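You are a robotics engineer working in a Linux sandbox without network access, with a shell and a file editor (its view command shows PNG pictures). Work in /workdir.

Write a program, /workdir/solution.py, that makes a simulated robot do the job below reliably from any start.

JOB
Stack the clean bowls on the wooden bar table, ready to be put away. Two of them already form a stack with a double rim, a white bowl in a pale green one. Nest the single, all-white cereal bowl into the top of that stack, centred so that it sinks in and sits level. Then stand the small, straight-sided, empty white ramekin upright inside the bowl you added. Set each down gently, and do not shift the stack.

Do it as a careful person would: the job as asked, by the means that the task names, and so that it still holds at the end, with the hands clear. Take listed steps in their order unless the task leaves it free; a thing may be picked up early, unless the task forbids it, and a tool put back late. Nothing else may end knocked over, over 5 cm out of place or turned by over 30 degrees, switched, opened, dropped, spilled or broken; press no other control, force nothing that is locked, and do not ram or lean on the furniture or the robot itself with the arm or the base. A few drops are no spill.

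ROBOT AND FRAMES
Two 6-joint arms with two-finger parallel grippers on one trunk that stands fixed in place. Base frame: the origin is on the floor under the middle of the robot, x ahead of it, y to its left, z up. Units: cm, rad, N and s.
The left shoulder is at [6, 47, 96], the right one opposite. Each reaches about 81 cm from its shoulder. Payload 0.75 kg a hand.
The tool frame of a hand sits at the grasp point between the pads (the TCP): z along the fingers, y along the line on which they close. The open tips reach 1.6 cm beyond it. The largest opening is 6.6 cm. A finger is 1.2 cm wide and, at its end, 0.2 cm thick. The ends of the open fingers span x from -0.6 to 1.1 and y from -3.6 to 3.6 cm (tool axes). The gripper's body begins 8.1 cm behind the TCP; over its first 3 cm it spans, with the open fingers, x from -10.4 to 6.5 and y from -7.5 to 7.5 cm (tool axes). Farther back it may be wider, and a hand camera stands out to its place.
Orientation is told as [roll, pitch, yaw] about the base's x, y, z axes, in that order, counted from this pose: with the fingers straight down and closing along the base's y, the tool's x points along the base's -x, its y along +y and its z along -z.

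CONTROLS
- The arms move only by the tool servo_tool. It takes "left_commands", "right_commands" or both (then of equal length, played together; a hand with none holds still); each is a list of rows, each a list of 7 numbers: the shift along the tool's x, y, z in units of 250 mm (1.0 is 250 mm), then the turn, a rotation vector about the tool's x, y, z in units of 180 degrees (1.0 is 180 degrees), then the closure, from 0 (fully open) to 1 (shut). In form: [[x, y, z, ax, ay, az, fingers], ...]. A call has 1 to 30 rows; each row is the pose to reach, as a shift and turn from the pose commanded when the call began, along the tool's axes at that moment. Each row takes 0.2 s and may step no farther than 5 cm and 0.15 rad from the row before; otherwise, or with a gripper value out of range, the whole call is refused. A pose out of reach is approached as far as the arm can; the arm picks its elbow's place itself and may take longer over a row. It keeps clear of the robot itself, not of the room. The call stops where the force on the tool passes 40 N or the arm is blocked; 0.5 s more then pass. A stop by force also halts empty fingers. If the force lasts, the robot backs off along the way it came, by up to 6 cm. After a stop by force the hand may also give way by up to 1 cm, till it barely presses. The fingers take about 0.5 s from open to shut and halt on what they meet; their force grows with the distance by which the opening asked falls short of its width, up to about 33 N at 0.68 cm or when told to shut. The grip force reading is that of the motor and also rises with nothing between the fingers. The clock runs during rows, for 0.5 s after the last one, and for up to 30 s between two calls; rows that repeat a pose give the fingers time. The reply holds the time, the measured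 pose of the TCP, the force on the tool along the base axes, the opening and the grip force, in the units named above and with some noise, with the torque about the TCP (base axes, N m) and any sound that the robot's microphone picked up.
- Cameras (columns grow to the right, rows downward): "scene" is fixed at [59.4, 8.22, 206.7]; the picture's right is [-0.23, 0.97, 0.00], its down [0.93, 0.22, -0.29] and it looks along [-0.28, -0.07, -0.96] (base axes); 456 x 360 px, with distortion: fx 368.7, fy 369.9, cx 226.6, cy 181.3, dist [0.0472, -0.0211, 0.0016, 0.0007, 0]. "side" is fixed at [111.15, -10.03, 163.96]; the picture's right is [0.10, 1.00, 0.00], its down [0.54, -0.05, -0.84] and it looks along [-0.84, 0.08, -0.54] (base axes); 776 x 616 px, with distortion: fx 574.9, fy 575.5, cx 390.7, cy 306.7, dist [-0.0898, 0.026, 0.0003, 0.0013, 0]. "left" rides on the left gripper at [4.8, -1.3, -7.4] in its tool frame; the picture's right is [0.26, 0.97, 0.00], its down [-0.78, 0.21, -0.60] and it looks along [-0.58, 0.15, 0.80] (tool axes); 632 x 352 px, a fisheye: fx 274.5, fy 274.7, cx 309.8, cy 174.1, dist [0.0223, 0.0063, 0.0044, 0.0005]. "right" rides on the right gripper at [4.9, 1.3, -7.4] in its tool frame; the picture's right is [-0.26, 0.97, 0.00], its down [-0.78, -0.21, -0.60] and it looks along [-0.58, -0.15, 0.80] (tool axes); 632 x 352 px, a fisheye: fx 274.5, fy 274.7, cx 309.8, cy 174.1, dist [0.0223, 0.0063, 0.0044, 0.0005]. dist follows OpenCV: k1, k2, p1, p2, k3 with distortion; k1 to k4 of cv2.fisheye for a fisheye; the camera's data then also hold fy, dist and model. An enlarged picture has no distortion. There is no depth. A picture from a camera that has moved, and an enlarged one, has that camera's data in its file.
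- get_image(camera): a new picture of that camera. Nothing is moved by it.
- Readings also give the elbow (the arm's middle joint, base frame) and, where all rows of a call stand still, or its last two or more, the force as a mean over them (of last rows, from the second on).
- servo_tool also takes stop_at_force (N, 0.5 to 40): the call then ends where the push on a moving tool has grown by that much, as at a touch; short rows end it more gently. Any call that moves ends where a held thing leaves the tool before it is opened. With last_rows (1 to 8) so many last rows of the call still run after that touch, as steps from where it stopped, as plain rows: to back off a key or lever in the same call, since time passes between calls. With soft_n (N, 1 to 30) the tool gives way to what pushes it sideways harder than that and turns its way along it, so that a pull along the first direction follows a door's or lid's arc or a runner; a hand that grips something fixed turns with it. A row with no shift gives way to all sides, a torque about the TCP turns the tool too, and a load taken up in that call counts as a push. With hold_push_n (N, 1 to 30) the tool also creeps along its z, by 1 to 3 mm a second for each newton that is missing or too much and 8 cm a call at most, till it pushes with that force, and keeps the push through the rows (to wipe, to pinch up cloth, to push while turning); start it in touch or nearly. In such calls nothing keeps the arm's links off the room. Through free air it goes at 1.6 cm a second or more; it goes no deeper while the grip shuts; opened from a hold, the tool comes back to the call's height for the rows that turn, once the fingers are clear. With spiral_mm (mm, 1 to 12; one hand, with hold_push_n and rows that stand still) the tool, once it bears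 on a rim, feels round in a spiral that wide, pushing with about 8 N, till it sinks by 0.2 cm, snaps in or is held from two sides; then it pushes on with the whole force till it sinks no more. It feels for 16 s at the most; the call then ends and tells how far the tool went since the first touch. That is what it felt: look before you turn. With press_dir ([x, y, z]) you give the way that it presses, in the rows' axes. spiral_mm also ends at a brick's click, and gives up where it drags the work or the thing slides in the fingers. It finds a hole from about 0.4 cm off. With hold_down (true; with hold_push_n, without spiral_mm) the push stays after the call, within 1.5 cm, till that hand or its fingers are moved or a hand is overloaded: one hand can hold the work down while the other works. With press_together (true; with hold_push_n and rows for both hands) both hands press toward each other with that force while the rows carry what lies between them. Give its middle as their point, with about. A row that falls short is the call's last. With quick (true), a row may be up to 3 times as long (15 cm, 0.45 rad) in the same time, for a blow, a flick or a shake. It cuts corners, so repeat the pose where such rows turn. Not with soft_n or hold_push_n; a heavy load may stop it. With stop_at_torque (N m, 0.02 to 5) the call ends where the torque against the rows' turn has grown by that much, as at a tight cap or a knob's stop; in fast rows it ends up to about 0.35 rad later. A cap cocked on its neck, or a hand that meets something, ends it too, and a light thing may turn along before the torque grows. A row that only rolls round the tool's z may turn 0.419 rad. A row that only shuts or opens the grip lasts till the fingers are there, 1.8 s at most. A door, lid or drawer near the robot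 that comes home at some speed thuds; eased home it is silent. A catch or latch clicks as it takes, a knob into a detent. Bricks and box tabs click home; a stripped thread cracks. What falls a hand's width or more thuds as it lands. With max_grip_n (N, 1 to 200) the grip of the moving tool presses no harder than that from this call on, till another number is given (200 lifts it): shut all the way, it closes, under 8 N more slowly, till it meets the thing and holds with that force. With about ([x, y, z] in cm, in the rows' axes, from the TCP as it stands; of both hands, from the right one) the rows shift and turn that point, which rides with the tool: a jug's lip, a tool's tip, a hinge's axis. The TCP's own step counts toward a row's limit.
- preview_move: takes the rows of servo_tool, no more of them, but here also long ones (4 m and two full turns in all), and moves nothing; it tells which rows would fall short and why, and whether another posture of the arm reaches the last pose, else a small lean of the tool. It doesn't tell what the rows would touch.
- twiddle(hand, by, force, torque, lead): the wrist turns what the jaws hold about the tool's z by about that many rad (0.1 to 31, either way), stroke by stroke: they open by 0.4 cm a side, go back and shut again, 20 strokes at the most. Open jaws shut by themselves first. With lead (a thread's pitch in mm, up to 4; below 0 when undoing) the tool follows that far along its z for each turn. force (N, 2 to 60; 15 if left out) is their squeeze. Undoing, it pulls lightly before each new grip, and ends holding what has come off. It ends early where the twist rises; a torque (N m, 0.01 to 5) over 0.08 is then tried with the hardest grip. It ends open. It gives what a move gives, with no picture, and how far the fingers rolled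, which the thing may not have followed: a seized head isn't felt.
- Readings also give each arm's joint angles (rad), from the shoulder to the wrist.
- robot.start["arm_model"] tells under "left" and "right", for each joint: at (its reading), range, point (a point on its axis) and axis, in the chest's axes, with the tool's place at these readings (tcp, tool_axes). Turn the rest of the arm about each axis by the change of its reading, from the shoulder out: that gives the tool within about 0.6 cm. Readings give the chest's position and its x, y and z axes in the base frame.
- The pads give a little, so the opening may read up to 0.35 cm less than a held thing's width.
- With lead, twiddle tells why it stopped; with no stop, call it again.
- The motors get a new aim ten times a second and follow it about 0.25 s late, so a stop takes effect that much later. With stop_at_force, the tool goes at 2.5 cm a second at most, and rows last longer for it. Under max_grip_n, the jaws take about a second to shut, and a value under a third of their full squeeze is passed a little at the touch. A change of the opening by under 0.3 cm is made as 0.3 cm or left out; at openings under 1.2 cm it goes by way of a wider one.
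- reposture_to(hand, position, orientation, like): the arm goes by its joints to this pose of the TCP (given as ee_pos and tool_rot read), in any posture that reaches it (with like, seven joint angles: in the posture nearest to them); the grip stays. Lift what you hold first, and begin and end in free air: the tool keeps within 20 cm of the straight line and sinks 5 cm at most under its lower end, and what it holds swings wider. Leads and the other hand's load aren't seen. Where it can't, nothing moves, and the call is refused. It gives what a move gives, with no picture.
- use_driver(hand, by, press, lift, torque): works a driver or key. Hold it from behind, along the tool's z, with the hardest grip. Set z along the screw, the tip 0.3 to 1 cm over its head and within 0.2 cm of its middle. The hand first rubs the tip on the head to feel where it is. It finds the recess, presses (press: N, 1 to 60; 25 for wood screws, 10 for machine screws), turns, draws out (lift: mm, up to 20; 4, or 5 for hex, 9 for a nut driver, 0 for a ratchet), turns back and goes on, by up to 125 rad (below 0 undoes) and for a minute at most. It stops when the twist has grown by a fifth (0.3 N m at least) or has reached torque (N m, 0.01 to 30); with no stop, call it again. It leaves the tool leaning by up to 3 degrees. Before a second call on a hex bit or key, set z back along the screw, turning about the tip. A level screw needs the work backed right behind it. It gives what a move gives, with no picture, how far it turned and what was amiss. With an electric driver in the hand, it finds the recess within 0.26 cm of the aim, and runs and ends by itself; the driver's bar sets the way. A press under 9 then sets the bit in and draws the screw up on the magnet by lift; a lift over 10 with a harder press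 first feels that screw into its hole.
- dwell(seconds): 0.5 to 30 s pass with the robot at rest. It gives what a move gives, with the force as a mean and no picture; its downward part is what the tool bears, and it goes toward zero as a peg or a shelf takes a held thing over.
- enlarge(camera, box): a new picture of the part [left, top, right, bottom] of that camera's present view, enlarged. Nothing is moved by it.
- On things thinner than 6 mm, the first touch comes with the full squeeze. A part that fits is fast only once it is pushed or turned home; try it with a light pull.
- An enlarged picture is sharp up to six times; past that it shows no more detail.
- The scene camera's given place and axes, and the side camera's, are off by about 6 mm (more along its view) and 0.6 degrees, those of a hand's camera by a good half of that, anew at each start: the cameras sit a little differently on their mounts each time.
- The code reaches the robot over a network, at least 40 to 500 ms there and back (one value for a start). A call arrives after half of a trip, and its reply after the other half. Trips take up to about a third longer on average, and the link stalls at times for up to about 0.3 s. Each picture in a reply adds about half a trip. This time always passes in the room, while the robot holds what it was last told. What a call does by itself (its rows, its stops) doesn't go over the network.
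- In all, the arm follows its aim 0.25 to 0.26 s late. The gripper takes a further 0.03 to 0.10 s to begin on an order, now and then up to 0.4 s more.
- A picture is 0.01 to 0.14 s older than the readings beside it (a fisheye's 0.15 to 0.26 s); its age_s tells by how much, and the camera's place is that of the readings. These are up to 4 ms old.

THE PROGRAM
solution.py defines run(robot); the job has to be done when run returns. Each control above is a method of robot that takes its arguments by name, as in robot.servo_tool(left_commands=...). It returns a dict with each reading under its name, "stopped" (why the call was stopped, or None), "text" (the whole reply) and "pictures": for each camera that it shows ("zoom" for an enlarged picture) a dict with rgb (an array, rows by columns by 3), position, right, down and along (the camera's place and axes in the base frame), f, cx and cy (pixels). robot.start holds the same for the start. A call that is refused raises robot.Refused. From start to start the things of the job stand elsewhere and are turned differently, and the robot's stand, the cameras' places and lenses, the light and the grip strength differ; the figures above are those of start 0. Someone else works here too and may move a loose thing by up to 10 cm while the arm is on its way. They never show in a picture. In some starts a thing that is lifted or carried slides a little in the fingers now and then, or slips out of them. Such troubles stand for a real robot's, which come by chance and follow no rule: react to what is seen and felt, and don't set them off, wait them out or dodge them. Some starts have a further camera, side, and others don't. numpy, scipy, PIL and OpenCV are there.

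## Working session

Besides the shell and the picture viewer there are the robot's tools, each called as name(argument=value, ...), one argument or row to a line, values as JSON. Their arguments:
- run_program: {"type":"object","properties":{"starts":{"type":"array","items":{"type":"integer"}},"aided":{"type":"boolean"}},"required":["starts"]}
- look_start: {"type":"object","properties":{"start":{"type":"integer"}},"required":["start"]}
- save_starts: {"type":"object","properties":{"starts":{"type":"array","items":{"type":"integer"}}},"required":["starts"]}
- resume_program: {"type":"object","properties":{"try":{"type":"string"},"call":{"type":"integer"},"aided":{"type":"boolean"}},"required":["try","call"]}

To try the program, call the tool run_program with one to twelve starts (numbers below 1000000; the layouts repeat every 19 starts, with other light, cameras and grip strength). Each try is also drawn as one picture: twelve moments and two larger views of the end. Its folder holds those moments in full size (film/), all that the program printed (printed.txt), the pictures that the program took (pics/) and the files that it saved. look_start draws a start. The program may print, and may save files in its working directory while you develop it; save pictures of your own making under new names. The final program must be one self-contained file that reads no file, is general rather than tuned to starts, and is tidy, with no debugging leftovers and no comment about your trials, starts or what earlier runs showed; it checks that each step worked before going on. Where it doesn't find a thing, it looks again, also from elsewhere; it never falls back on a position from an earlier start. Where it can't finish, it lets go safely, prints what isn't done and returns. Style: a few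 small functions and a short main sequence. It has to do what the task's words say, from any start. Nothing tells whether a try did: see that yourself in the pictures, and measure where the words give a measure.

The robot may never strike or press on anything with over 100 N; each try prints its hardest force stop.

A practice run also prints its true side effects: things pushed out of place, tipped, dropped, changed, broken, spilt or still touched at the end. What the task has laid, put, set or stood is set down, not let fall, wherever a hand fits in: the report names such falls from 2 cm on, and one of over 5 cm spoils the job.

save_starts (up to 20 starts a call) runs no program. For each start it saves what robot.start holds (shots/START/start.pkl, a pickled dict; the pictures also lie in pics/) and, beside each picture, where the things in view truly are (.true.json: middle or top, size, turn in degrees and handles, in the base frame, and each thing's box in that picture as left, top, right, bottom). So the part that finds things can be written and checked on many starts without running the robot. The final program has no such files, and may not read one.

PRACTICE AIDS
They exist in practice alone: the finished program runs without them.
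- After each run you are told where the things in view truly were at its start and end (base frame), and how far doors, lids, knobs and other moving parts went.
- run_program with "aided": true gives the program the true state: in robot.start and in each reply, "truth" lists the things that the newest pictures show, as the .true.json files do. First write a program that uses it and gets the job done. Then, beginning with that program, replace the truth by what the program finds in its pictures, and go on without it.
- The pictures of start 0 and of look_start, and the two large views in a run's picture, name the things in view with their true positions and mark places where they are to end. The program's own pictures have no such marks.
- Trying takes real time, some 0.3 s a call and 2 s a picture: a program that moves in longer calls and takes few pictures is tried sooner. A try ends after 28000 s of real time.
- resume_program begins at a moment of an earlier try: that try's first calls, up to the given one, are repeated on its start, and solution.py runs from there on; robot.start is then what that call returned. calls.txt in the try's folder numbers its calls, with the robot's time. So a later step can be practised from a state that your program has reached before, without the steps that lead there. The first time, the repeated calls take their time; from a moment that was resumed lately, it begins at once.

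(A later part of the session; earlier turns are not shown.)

View /workdir/m1.png

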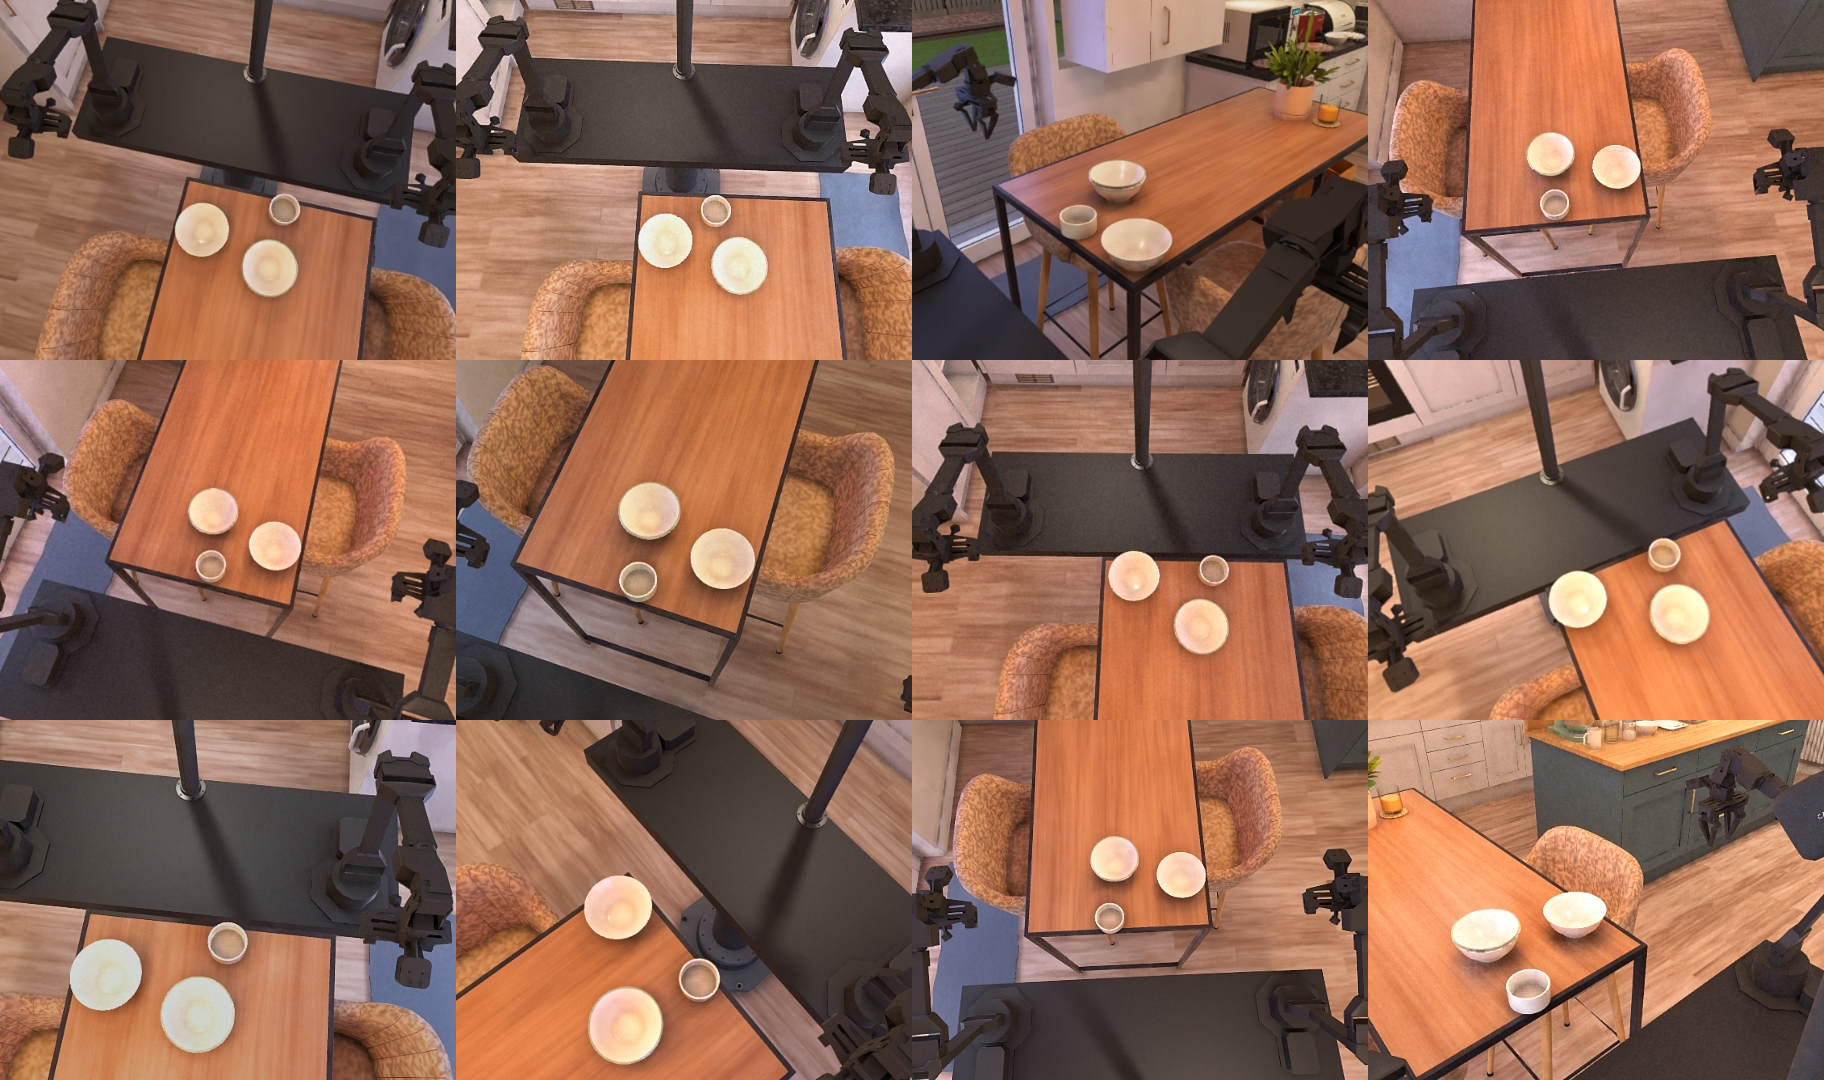

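View /workdir/m2.png

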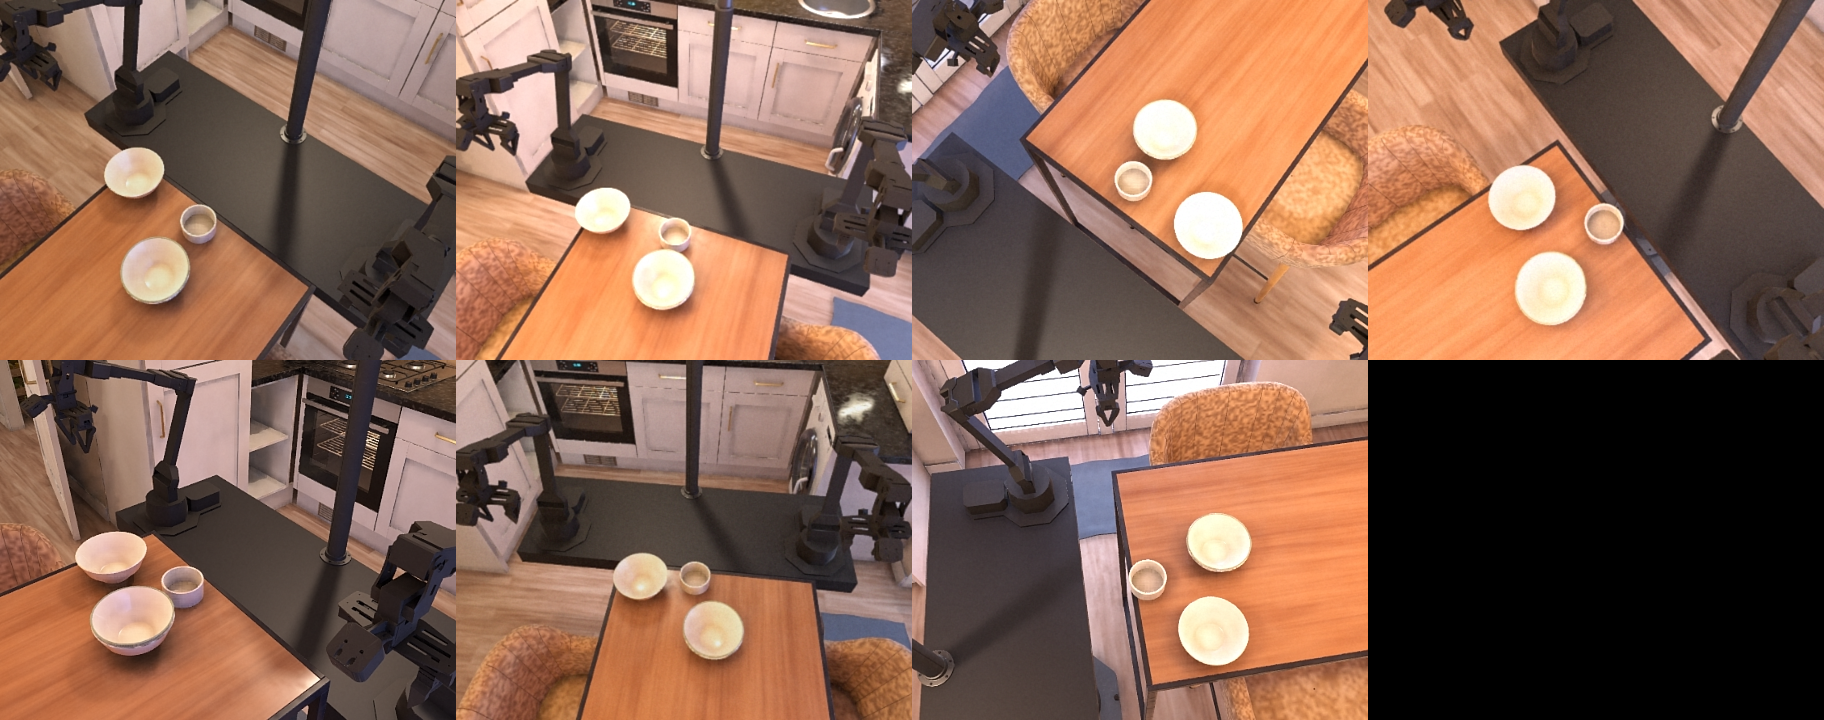

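```bash
cd /workdir; python3 -c "
from PIL import Image
import json
im=Image.new('RGB',(1800,1200))
for k,i in enumerate([0,2,3,7,10,16]):
    a=Image.open(f'shots/{i}/pics/000_side.png')
    t=json.load(open(f'shots/{i}/pics/000_side.true.json'))
    b=[th['box'] for th in t['things'] if 'box' in th]
    l=min(x[0] for x in b);tp=min(x[1] for x in b);r=max(x[2] for x in b);bt=max(x[3] for x in b)
    cx,cy=(l+r)/2,(tp+bt)/2; s=max(r-l,bt-tp)/2+10
    im.paste(a.crop((int(cx-s),int(cy-s),int(cx+s),int(cy+s))).resize((600,600),Image.LANCZOS),((k%3)*600,(k//3)*600))
im.save('m3.png')
"
```

```text
(no output)
```

View /workdir/m3.png

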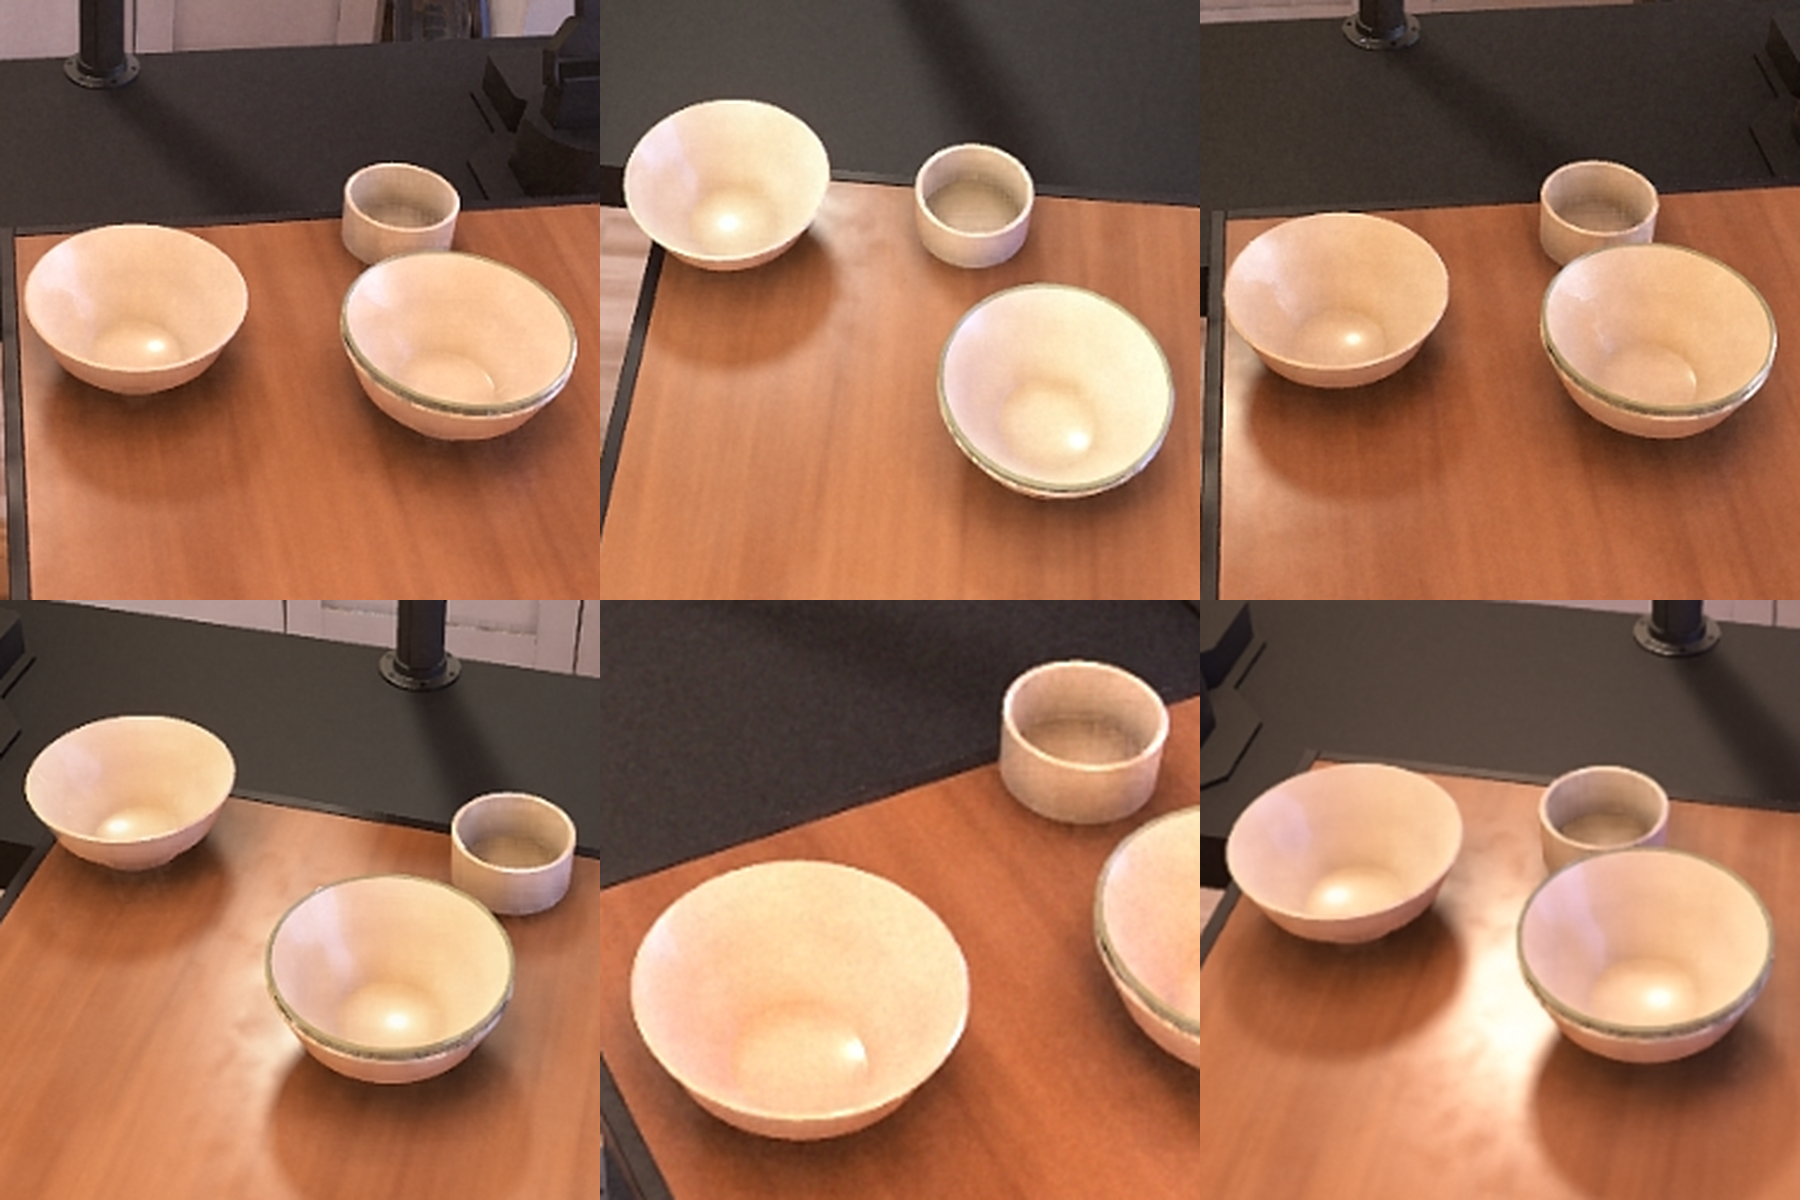

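```bash
mkdir -p /workdir/dev; cd /workdir/dev; cat > lib0.py <<'EOF'
import numpy as np, cv2, pickle, time
from scipy.spatial.transform import Rotation as Rot
np.set_printoptions(precision=2, suppress=True, linewidth=160)
R0=np.diag([-1.,1,-1])
UP=np.array([0,0,1.])
def unit(v): v=np.asarray(v,float); return v/np.linalg.norm(v)
def pose(r,h): return np.array(r[h+'_ee_pos'],float), Rot.from_euler('xyz',r[h+'_tool_rot']).as_matrix()@R0
LOG=[]
def log(tag,r):
    LOG.append((tag,r)); return r
def dump():
    pickle.dump(LOG,open('log.pkl','wb'))
class Arm:
    def __init__(s,robot,h):
        s.robot=robot; s.h=h; s.r=robot.start; s.grip=1-robot.start[h+'_width']/6.6; s.grip=min(1,max(0,s.grip))
    @property
    def p(s): return pose(s.r,s.h)[0]
    @property
    def R(s): return pose(s.r,s.h)[1]
    def rows(s,rows,tag='',**kw):
        t=time.time()
        s.r=log(tag,s.robot.servo_tool(**{s.h+'_commands':[list(map(float,x)) for x in rows]},**kw))
        r=s.r;h=s.h
        print(tag,'t',r['time'],'p',r[h+'_ee_pos'],'rot',r[h+'_tool_rot'],'F',r[h+'_ft_force'],'T',r[h+'_wrist_torque'],'w',r[h+'_width'],r[h+'_finger_force'],'stop',r['stopped'],list(r.get('pictures',{})))
        return s.r
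    def go(s,p,R=None,step=3.0,tag='go',hold=1,**kw):
        p0,Rc=pose(s.r,s.h)
        if R is None: R=Rc
        d=Rc.T@(np.asarray(p,float)-p0); w=Rot.from_matrix(Rc.T@R).as_rotvec()
        n=int(min(30-hold,max(1,np.ceil(np.linalg.norm(d)/step),np.ceil(np.linalg.norm(w)/0.12))))
        rows=[list(d*k/n/25)+list(w*k/n/np.pi)+[s.grip] for k in range(1,n+1)]
        rows+=[rows[-1]]*hold
        r=s.rows(rows,tag,**kw)
        print('   err',s.p-p, np.degrees(Rot.from_matrix(s.R@R.T).as_rotvec()))
        return r
    def jaws(s,g,n=2,**kw):
        s.grip=g
        return s.rows([[0]*6+[g]]*n,'jaws',**kw)
def rimframe(az,tilt,flip=1):
    # az: unit horizontal vector from bowl centre to grasp point
    z=-az*np.sin(tilt)-UP*np.cos(tilt)
    y=flip*(az*np.cos(tilt)-UP*np.sin(tilt))
    return np.column_stack([np.cross(y,z),y,z])
def project(cam,P):
    P=np.asarray(P,float)
    q=(P-cam['position'])@np.array([cam['right'],cam['down'],cam['along']]).T
    x,y,z=q[...,0],q[...,1],q[...,2]
    k=cam.get('dist'); m=cam.get('model')
    if m=='fisheye':
        r=np.hypot(x,y)+1e-9; t=np.arctan2(r,z)
        s=t*(1+k[0]*t**2+k[1]*t**4+k[2]*t**6+k[3]*t**8)/r
        a,b=x*s,y*s
    else:
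        a,b=x/z,y/z
        if k is not None:
            r2=a*a+b*b; s=1+k[0]*r2+k[1]*r2**2+k[4]*r2**3
            a,b=a*s+2*k[2]*a*b+k[3]*(r2+2*a*a), b*s+k[2]*(r2+2*b*b)+2*k[3]*a*b
    return np.stack([cam['f']*a+cam['cx'],cam.get('fy',cam['f'])*b+cam['cy']],-1)
def zoom(robot,name,c,rad,tag='zoom'):
    cam=robot.start['pictures'][name]
    u=project(cam,c); s=rad*cam['f']/np.linalg.norm(cam['position']-c)
    H,W=cam['rgb'].shape[:2]
    box=[int(max(0,u[0]-s)),int(max(0,u[1]-s)),int(min(W,u[0]+s)),int(min(H,u[1]+s))]
    return log(tag+'_'+name,robot.enlarge(camera=name,box=box))
def truth(r):
    T={}
    th=r['truth']
    if isinstance(th,dict): th=th.get('things',th)
    return th
EOF
cat > exp1.py <<'EOF'
def run(robot):
    try: main(robot)
    finally: dump()
def main(robot):
    print(robot.start['truth'])
    B=np.array([45,-3,106.2]); S=np.array([51,17,107.1]); K=np.array([33.8,18.4,104.2])
    for c,rad in((B,10),(S,10),(K,7)):
        for n in('scene','side'):
            r=zoom(robot,n,c,rad)
    print(r['text']); print({k:(v if k!='rgb' else v.shape) for k,v in r['pictures']['zoom'].items()}); print(r.keys())
    L=Arm(robot,'left')
    az=unit([6-B[0],47-B[1],0])
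    R=rimframe(az,np.radians(30),1)
    print(R)
    G=B+az*7.0
    L.go([35,25,122],R,tag='via')
    print(L.r['text']); print(L.r.get('truth'))
    log('img',robot.get_image(camera='left'))
    L.go(G-R[:,2]*10,R,tag='pre')
    L.go(G-R[:,2]*10,R,tag='pre2')
    log('img',robot.get_image(camera='left'))
    L.go(G-R[:,2]*4,R,tag='pre3')
    L.go(G-R[:,2]*4,R,tag='pre4')
    log('img',robot.get_image(camera='left'))
    zoom(robot,'side',G,12)
    L.go(G,R,tag='at',step=1)
    L.go(G,R,tag='at2',step=1)
    log('img',robot.get_image(camera='left'))
    zoom(robot,'side',G,12)
    L.jaws(1,n=6,max_grip_n=30)
    log('img',robot.get_image(camera='left'))
    zoom(robot,'side',G,12)
    L.go(L.p+[0,0,8],R,tag='lift',step=1)
    r=log('img',robot.get_image(camera='left')); print(r['truth'])
    r=zoom(robot,'side',G+[0,0,8],14); print(r['truth'])
    r=zoom(robot,'scene',G+[0,0,8],14); print(r['truth'])
EOF
cat lib0.py exp1.py > ../solution.py
```

```text
(no output)
```

run_program(
  starts=[0],
  aided=true,
)

```text
start 0: the program ran to its end; ended at 31 s after 26 calls; force stops 0; side effects: cereal bowl is still touched; picture: runs/002_start0/film.png
truly, at the start (base frame, cm): cereal bowl middle [45.0, -3.0, 103.1], turned 90.0 degrees; pantry bowl top [51.0, 17.0, 100.5], turned 90.0 degrees; ramekin middle [33.8, 18.4, 102.1], turned -4.0 degrees; sage bowl middle [51.0, 17.0, 104.0], turned 90.0 degrees; cereal bowl middle [51.0, 17.0, 103.1], turned 90.0 degrees
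truly, at the end (base frame, cm): cereal bowl middle [44.5, -4.0, 111.5], turned 80.0 degrees; pantry bowl top [51.0, 17.0, 100.5], turned 90.0 degrees; ramekin middle [33.8, 18.4, 102.1], turned -4.0 degrees; sage bowl middle [51.0, 17.0, 104.0], turned 90.0 degrees; cereal bowl middle [51.0, 17.0, 103.1], turned 90.0 degrees
48, 106.06] rot [-0.522, 0.0, 0.663] F [-2.6, 3.1, 3.0] T [0.23, 0.24, -0.01] w 6.6 0.0 stop None []
   err [-0.03 -0.04 -0.14] [0.07 0.06 0.03]
at2 t 20.3 p [40.74, 2.51, 105.97] rot [-0.52, 0.0, 0.663] F [-5.9, 5.9, -0.8] T [-0.11, -0.08, 0.05] w 6.6 0.1 stop None []
   err [ 0.05 -0.01 -0.23] [0.16 0.13 0.03]
jaws t 24.3 p [40.82, 2.51, 105.74] rot [-0.517, 0.0, 0.663] F [-0.2, -0.2, 1.6] T [0.18, 0.14, 0.04] w 0.34 32.9 stop None []
lift t 28.5 p [40.75, 2.49, 113.39] rot [-0.51, -0.002, 0.663] F [-16.4, 19.8, -17.8] T [-0.07, -0.08, 0.04] w 0.34 33.6 stop None []
   err [-0.07 -0.02 -0.35] [0.68 0.39 0.03]
[{'name': 'cereal bowl', 'centre': [44.5, -4.0, 111.5], 'size': [14.8, 14.1, 6.2], 'yaw': 80.0, 'tilt': 9, 'foot_top_z': [107.2, 115.8]}, {'name': 'pantry bowl', 'top': [51.0, 17.0, 100.5], 'size': [5.2, 5.2], 'yaw': 90.0}, {'name': 'ramekin', 'centre': [33.8, 18.4, 102.1], 'size': [8.6, 8.6, 4.2], 'yaw': -4.0, 'tilt': 0, 'foot_top_z': [100.0, 104.3]}, {'name': 'sage bowl', 'centre': [51.0, 17.0, 104.0], 'size': [14.8, 14.1, 6.2], 'yaw': 90.0, 'tilt': 0, 'foot_top_z': [100.9, 107.1]}, {'name': 'cereal bowl', 'centre': [51.0, 17.0, 103.1], 'size': [14.8, 14.1, 6.2], 'yaw': 90.0, 'tilt': 0, 'foot_top_z': [100.0, 106.2]}]
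[{'name': 'cereal bowl', 'centre': [44.5, -4.0, 111.5], 'size': [14.8, 14.1, 6.2], 'yaw': 80.0, 'tilt': 9, 'foot_top_z': [107.2, 115.8]}, {'name': 'pantry bowl', 'top': [51.0, 17.0, 100.5], 'size': [5.2, 5.2], 'yaw': 90.0}, {'name': 'ramekin', 'centre': [33.8, 18.4, 102.1], 'size': [8.6, 8.6, 4.2], 'yaw': -4.0, 'tilt': 0, 'foot_top_z': [100.0, 104.3]}, {'name': 'sage bowl', 'centre': [51.0, 17.0, 104.0], 'size': [14.8, 14.1, 6.2], 'yaw': 90.0, 'tilt': 0, 'foot_top_z': [100.9, 107.1]}, {'name': 'cereal bowl', 'centre': [51.0, 17.0, 103.1], 'size': [14.8, 14.1, 6.2], 'yaw': 90.0, 'tilt': 0, 'foot_top_z': [100.0, 106.2]}]
[{'name': 'cereal bowl', 'centre': [44.5, -4.0, 111.5], 'size': [14.8, 14.1, 6.2], 'yaw': 80.0, 'tilt': 9, 'foot_top_z': [107.2, 115.8]}, {'name': 'pantry bowl', 'top': [51.0, 17.0, 100.5], 'size': [5.2, 5.2], 'yaw': 90.0}, {'name': 'ramekin', 'centre': [33.8, 18.4, 102.1], 'size': [8.6, 8.6, 4.2], 'yaw': -4.0, 'tilt': 0, 'foot_top_z': [100.0, 104.3]}, {'name': 'sage bowl', 'centre': [51.0, 17.0, 104.0], 'size': [14.8, 14.1, 6.2], 'yaw': 90.0, 'tilt': 0, 'foot_top_z': [100.9, 107.1]}, {'name': 'cereal bowl', 'centre': [51.0, 17.0, 103.1], 'size': [14.8, 14.1, 6.2], 'yaw': 90.0, 'tilt': 0, 'foot_top_z': [100.0, 106.2]}]
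```

```bash
cd /workdir/runs/002_start0; ls . pics film; cut -c1-420 printed.txt | grep -v "^\[{" | head -70; cat calls.txt | cut -c1-150
```

```text
.:
calls.txt
film
film.png
log.pkl
pics
printed.txt
solution.py

film:
00_0s.png
01_7s.png
02_7s.png
03_12s.png
04_12s.png
05_19s.png
06_19s.png
07_24s.png
08_24s.png
09_30s.png
10_30s.png
11_31s.png

pics:
000_left.json
000_left.png
000_right.json
000_right.png
000_scene.json
000_scene.png
000_side.json
000_side.png
001_zoom.json
001_zoom.png
002_zoom.json
002_zoom.png
003_zoom.json
003_zoom.png
004_zoom.json
004_zoom.png
005_zoom.json
005_zoom.png
006_zoom.json
006_zoom.png
009_left.json
009_left.png
012_left.json
012_left.png
016_left.json
016_left.png
017_zoom.json
017_zoom.png
021_left.json
021_left.png
022_zoom.json
022_zoom.png
025_left.json
025_left.png
026_zoom.json
026_zoom.png
028_left.json
028_left.png
029_zoom.json
029_zoom.png
031_zoom.json
031_zoom.png
7.74 times; it has an f, cx and cy of its own
{'position': array([111.15, -10.03, 163.96]), 'right': array([0.1, 1. , 0. ]), 'down': array([ 0.54, -0.05, -0.84]), 'along': array([-0.84,  0.08, -0.54]), 'f': 4450.5, 'cx': -544.3, 'cy': -10.1, 'age_s': 0.085, 'rgb': (616, 776, 3)}
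dict_keys(['stopped', 'text', '7.74 times; it has an f, cx and cy of its own', 'truth', 'pictures'])
[[-0.79 -0.53  0.31]
 [-0.62  0.68 -0.39]
 [ 0.   -0.5  -0.87]]
via t 6.7 p [34.69, 24.91, 121.78] rot [-0.513, 0.0, 0.658] F [-7.2, 6.7, -8.9] T [0.14, 0.29, -0.12] w 6.6 0.1 stop None []
   err [-0.31 -0.09 -0.22] [ 0.48  0.37 -0.25]
time: 6.7
left_ee_pos: [34.69, 24.91, 121.78]
left_tool_rot: [-0.513, 0.0, 0.658]
left_ft_force: [-7.2, 6.7, -8.9]
left_wrist_torque: [0.14, 0.29, -0.12]
left_width: 6.6
left_finger_force: 0.1
left_joint angles: [0.564, -0.209, 0.0, 1.347, 0.169, 1.517, 1.253]
left_elbow: [5.7, 47.21, 126.59]
right_ee_pos: [30.01, -47.02, 115.8]
right_tool_rot: [0.002, 0.009, -0.004]
right_ft_force: [-1.4, 1.0, -1.6]
right_wrist_torque: [-0.05, -0.22, -0.05]
right_width: 6.6
right_finger_force: 0.0
right_joint angles: [-0.002, -0.335, 0.0, 1.585, 0.002, 1.902, 0.002]
right_elbow: [1.68, -46.98, 126.3]
left joints allow a turn about the tool's z of: [4.189, -1.745]
chest position: [-0.01, 0.0, 96.01]
chest axes: [[1.0, 0.0, 0.0], [0.0, 1.0, 0.0], [0.0, 0.0, 1.0]]
pre t 10.1 p [38.1, 6.56, 114.9] rot [-0.517, -0.007, 0.665] F [-7.6, 12.9, -7.4] T [0.22, 0.29, -0.04] w 6.6 0.2 stop None []
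   err [0.48 0.1  0.04] [ 0.54 -0.08  0.15]
pre2 t 11.5 p [37.99, 6.22, 114.32] rot [-0.52, -0.003, 0.667] F [8.6, -9.5, 9.0] T [0.31, 0.16, 0.05] w 6.6 0.0 stop None []
   err [ 0.37 -0.24 -0.54] [ 0.27 -0.01  0.26]
pre3 t 13.8 p [39.21, 4.33, 110.68] rot [-0.54, -0.004, 0.664] F [-1.0, 2.2, 3.2] T [0.19, 0.21, 0.01] w 6.6 0.0 stop None []
   err [-0.25  0.23  1.02] [-0.6  -0.76  0.09]
pre4 t 15.2 p [39.21, 4.01, 109.72] rot [-0.525, 0.005, 0.656] F [0.6, -1.5, 6.1] T [0.3, 0.13, 0.07] w 6.6 0.1 stop None []
   err [-0.25 -0.09  0.06] [-0.24  0.18 -0.37]
at t 18.9 p [40.66, 2.48, 106.06] rot [-0.522, 0.0, 0.663] F [-2.6, 3.1, 3.0] T [0.23, 0.24, -0.01] w 6.6 0.0 stop None []
   err [-0.03 -0.04 -0.14] [0.07 0.06 0.03]
at2 t 20.3 p [40.74, 2.51, 105.97] rot [-0.52, 0.0, 0.663] F [-5.9, 5.9, -0.8] T [-0.11, -0.08, 0.05] w 6.6 0.1 stop None []
   err [ 0.05 -0.01 -0.23] [0.16 0.13 0.03]
jaws t 24.3 p [40.82, 2.51, 105.74] rot [-0.517, 0.0, 0.663] F [-0.2, -0.2, 1.6] T [0.18, 0.14, 0.04] w 0.34 32.9 stop None []
lift t 28.5 p [40.75, 2.49, 113.39] rot [-0.51, -0.002, 0.663] F [-16.4, 19.8, -17.8] T [-0.07, -0.08, 0.04] w 0.34 33.6 stop None []
   err [-0.07 -0.02 -0.35] [0.68 0.39 0.03]
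1 0.3 s enlarge
2 1.0 s enlarge
3 1.6 s enlarge
4 2.4 s enlarge
5 3.0 s enlarge
6 3.7 s enlarge
7 6.7 s servo_tool
8 7.3 s get_image
9 10.1 s servo_tool
10 11.5 s servo_tool
11 12.0 s get_image
12 13.8 s servo_tool
13 15.2 s servo_tool
14 15.6 s get_image
15 16.4 s enlarge
16 18.9 s servo_tool
17 20.3 s servo_tool
18 20.9 s get_image
19 21.5 s enlarge
20 24.3 s servo_tool
21 24.8 s get_image
22 25.4 s enlarge
23 28.5 s servo_tool
24 29.0 s get_image
25 29.7 s enlarge
26 30.4 s enlarge
```

View /workdir/runs/002_start0/film.png

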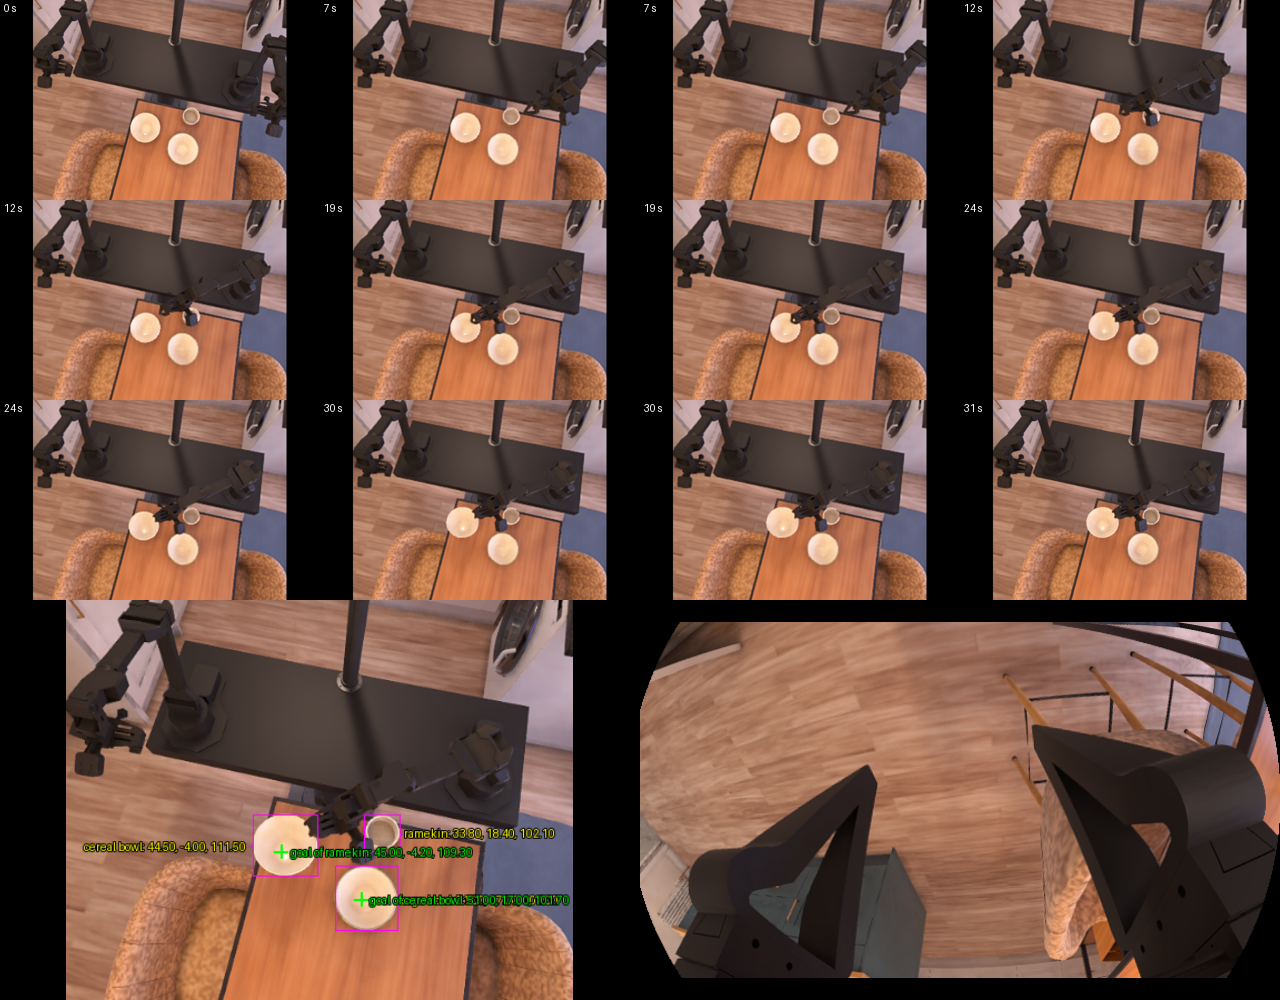

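```bash
cd /workdir; cat > dev/mont.py <<'EOF'
import sys
from PIL import Image
def mont(files,out,cols=3,w=600):
    ims=[Image.open(f).convert('RGB') if isinstance(f,str) else Image.fromarray(f) for f in files]
    ims=[i.resize((w,int(i.height*w/i.width)),Image.LANCZOS) for i in ims]
    rows=[ims[i:i+cols] for i in range(0,len(ims),cols)]
    H=sum(max(i.height for i in r) for r in rows)
    o=Image.new('RGB',(w*cols,H)); y=0
    for r in rows:
        for k,i in enumerate(r): o.paste(i,(k*w,y))
        y+=max(i.height for i in r)
    o.save(out)
if __name__=='__main__':
    mont(sys.argv[4:],sys.argv[1],int(sys.argv[2]),int(sys.argv[3]))
EOF
P=runs/002_start0/pics; python3 dev/mont.py m1.png 3 600 $P/00[135246]_zoom.png; python3 dev/mont.py m2.png 3 632 $P/0{09,12,16,21,25,28}_left.png $P/0{22,26,29}_zoom.png
```

```text
(no output)
```

View /workdir/m1.png

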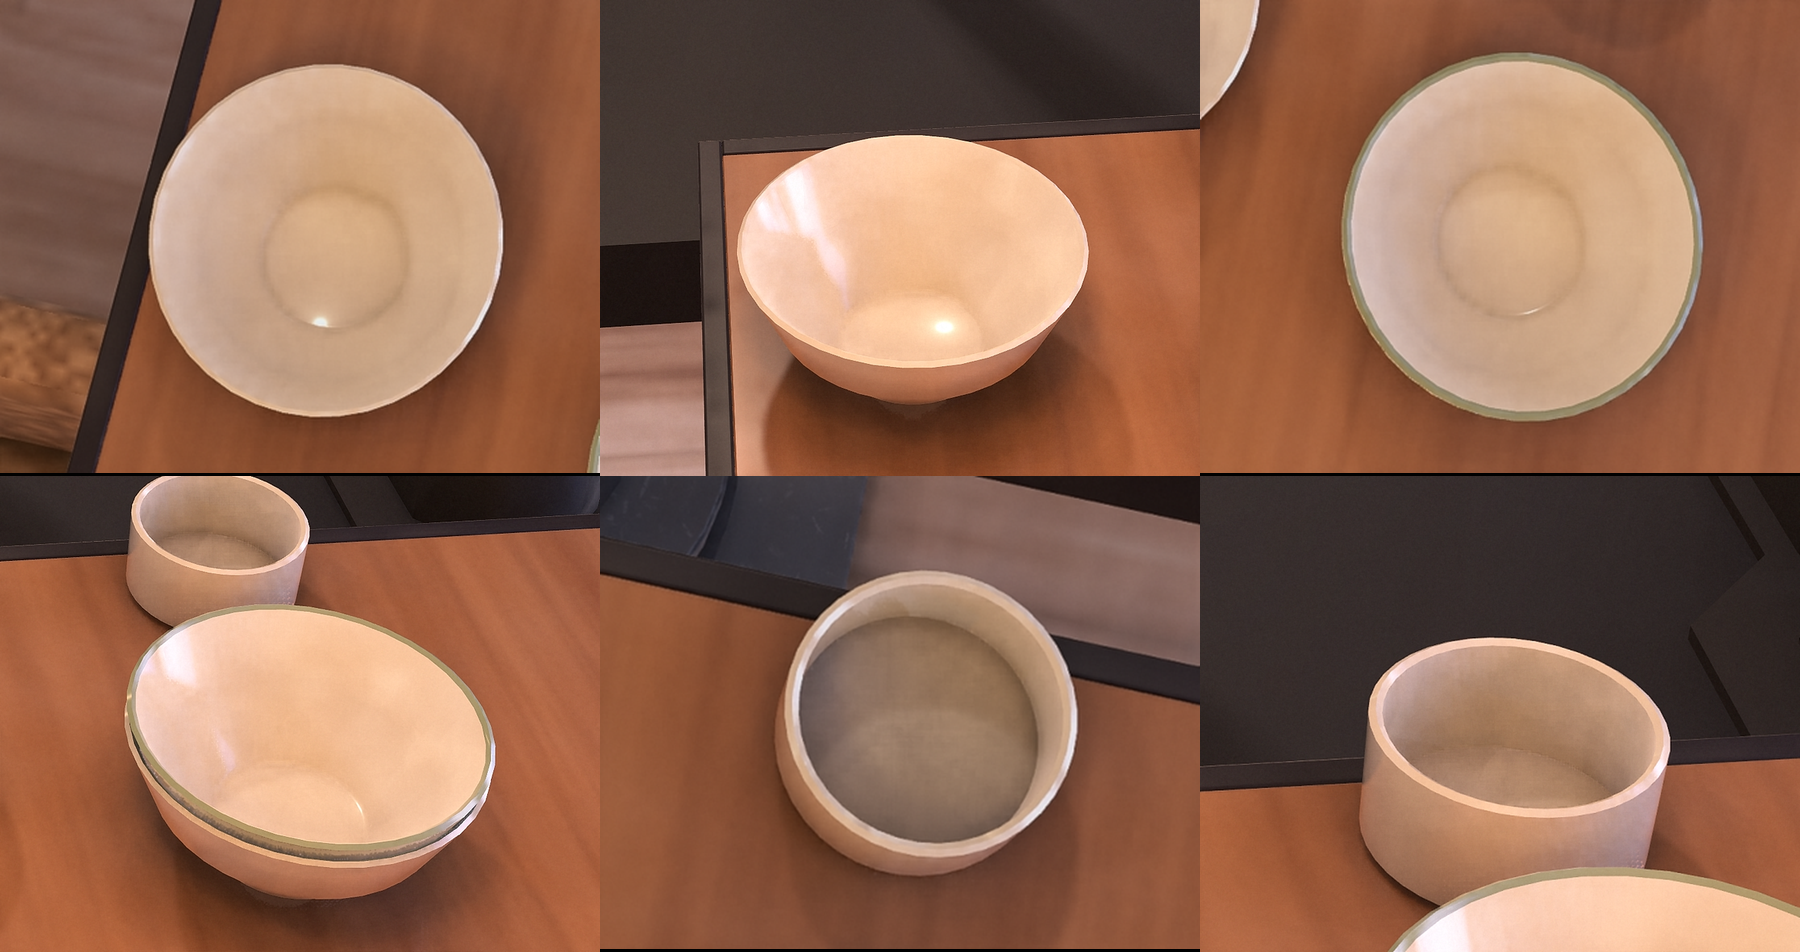

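View /workdir/m2.png

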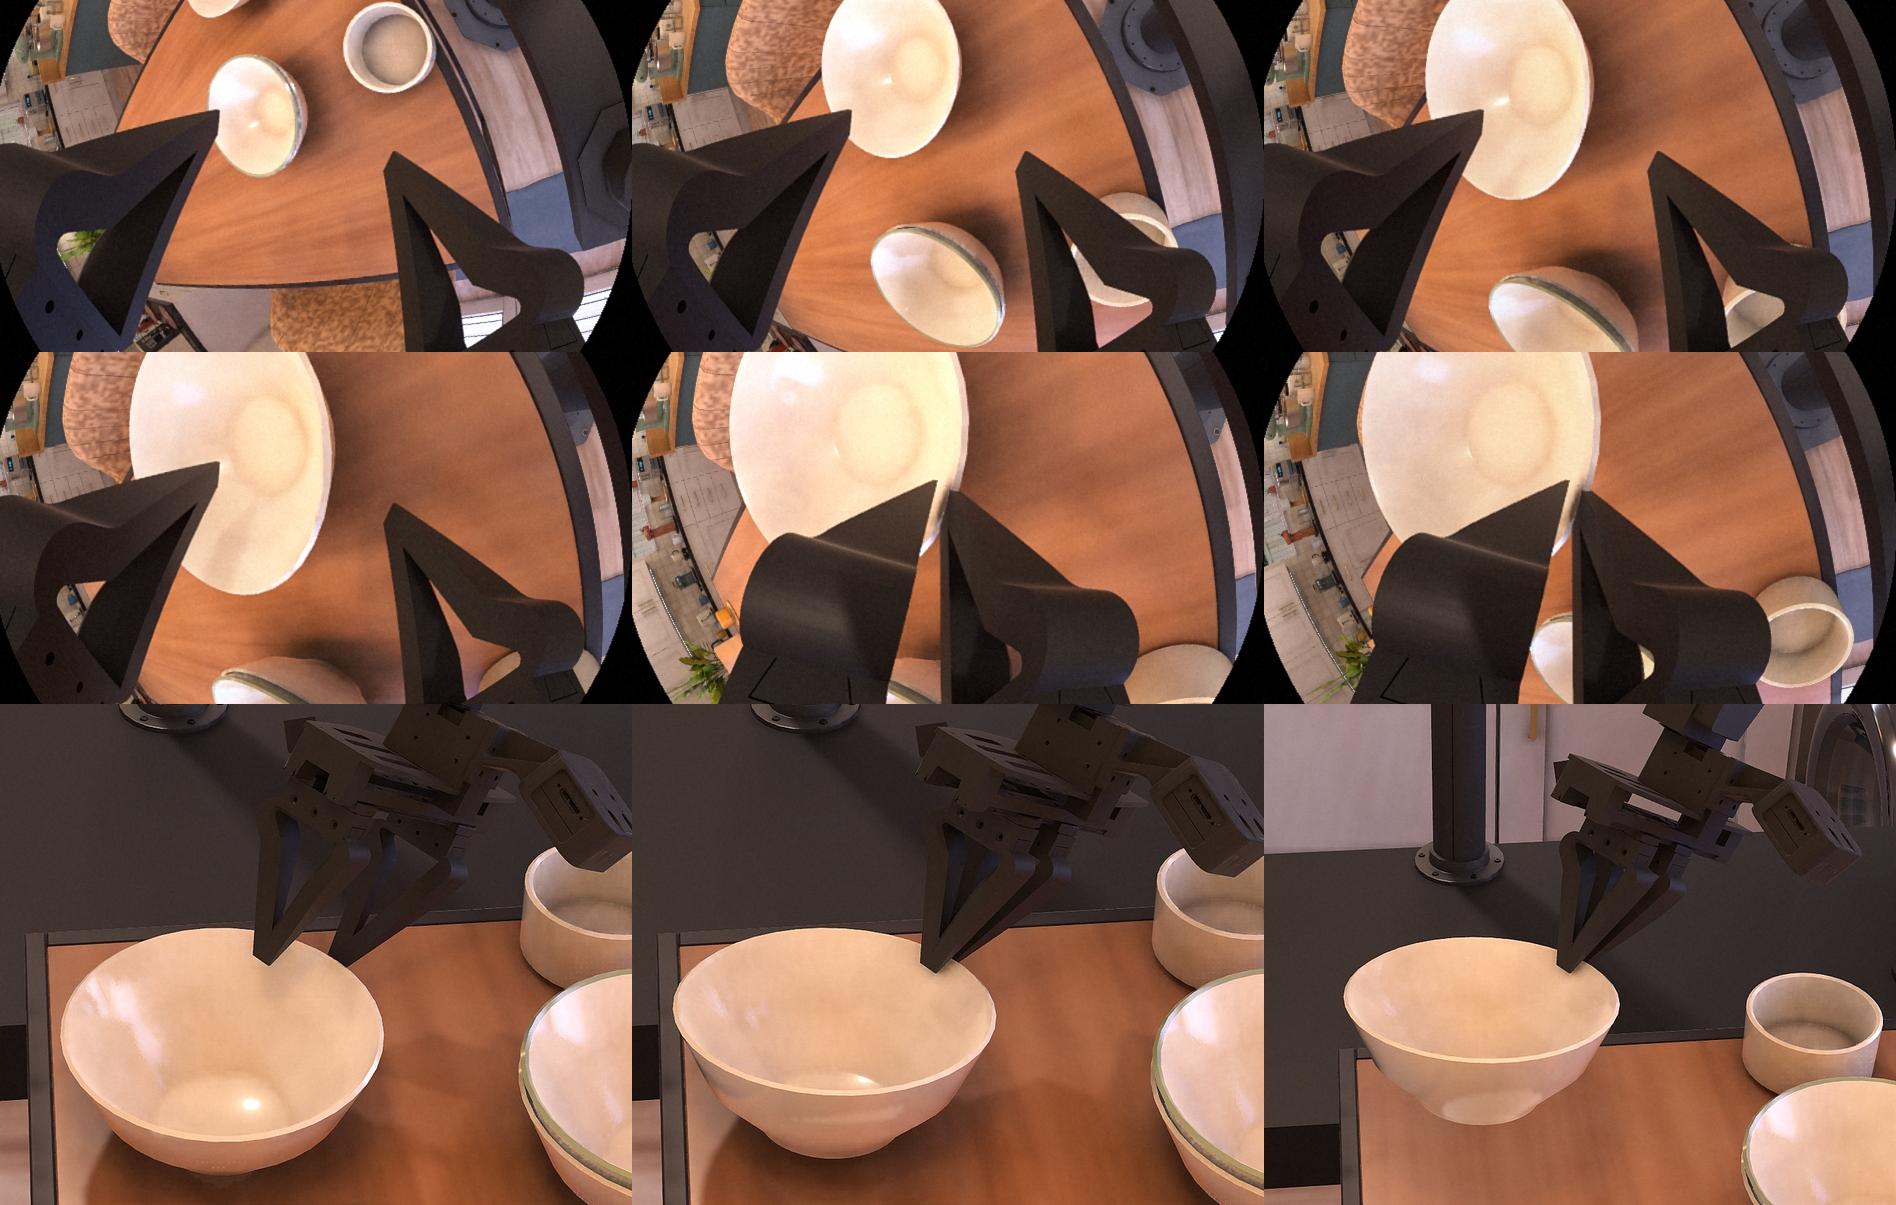

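```bash
cd /workdir/dev; cat > geo1.py <<'EOF'
from lib0 import *
from scipy.optimize import least_squares
from scipy.ndimage import map_coordinates, gaussian_filter
L=pickle.load(open('../runs/002_start0/log.pkl','rb'))
pics=[(t,list(r['pictures'].values())[0],r) for t,r in L if r.get('pictures')]
def circ(c,n,r,a):
    n=unit(n); u=unit(np.cross(n,[0,1,0.])); v=np.cross(n,u)
    return c+r*(np.cos(a)[:,None]*u+np.sin(a)[:,None]*v)
# unwrap around a circle
def unwrap(cam,c,r0,r1):
    a=np.linspace(0,2*np.pi,1200); rs=np.linspace(r0,r1,200)
    uv=np.stack([project(cam,circ(c,UP,r,a)) for r in rs]).astype(np.float32)
    return cv2.remap(cam['rgb'],uv[...,0],uv[...,1],cv2.INTER_LINEAR)
def fit(cam,c,r,sign=-1,rng=2.0,amask=None):
    g=gaussian_filter(cam['rgb'][...,2].astype(float),1)
    a=np.linspace(0,2*np.pi,180,endpoint=False)
    c=np.array(c,float)
    for rng in (2.0,0.5,0.25,0.15):
        rs=np.linspace(r-rng,r+rng,161)
        uv=np.stack([project(cam,circ(c,UP,x,a)) for x in rs])
        v=map_coordinates(g,[uv[...,1],uv[...,0]],order=1)
        d=np.gradient(v,axis=0)*sign
        k=d.argmax(0); rr=rs[k]
        P=c[:2]+(circ(np.zeros(3),UP,1,a)*rr[:,None])[:,:2]
        s=least_squares(lambda x:np.linalg.norm(P-x[:2],axis=1)-x[2],[c[0],c[1],r],loss='cauchy',f_scale=0.03)
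        c[:2]=s.x[:2]; r=s.x[2]
    return c,r,s.fun
out=[]
for i,c,r in((0,[45,-3,106.2],7.1),(1,[45,-3,106.2],7.1),(2,[51,17,107.1],7.1),(3,[51,17,107.1],7.1),(4,[33.8,18.4,104.25],4.1),(5,[33.8,18.4,104.25],4.1)):
    cam=pics[i][1]; c2,r2,res=fit(cam,c,r)
    print(i,cam['f'],c2,round(r2,3),np.median(abs(res)))
    out.append(unwrap(cam,c2,r2-1,r2+1))
cv2.imwrite('../m1.png',np.vstack(out)[...,::-1])
EOF
python3 geo1.py
```

```text
0 1855.2 [ 44.69  -2.14 106.2 ] 7.333 0.013787698744838206
1 2684.2 [ 45.39  -2.55 106.2 ] 7.312 0.013456224919558668
2 1812.4 [ 50.68  17.87 107.1 ] 7.162 0.06276445960821064
3 2627.6 [ 51.44  17.26 107.1 ] 6.968 0.014413534858444432
4 2717.2 [ 33.45  19.08 104.25] 4.285 0.008927246384791587
5 4450.5 [ 34.3   18.77 104.25] 4.274 0.008998022327400435
```

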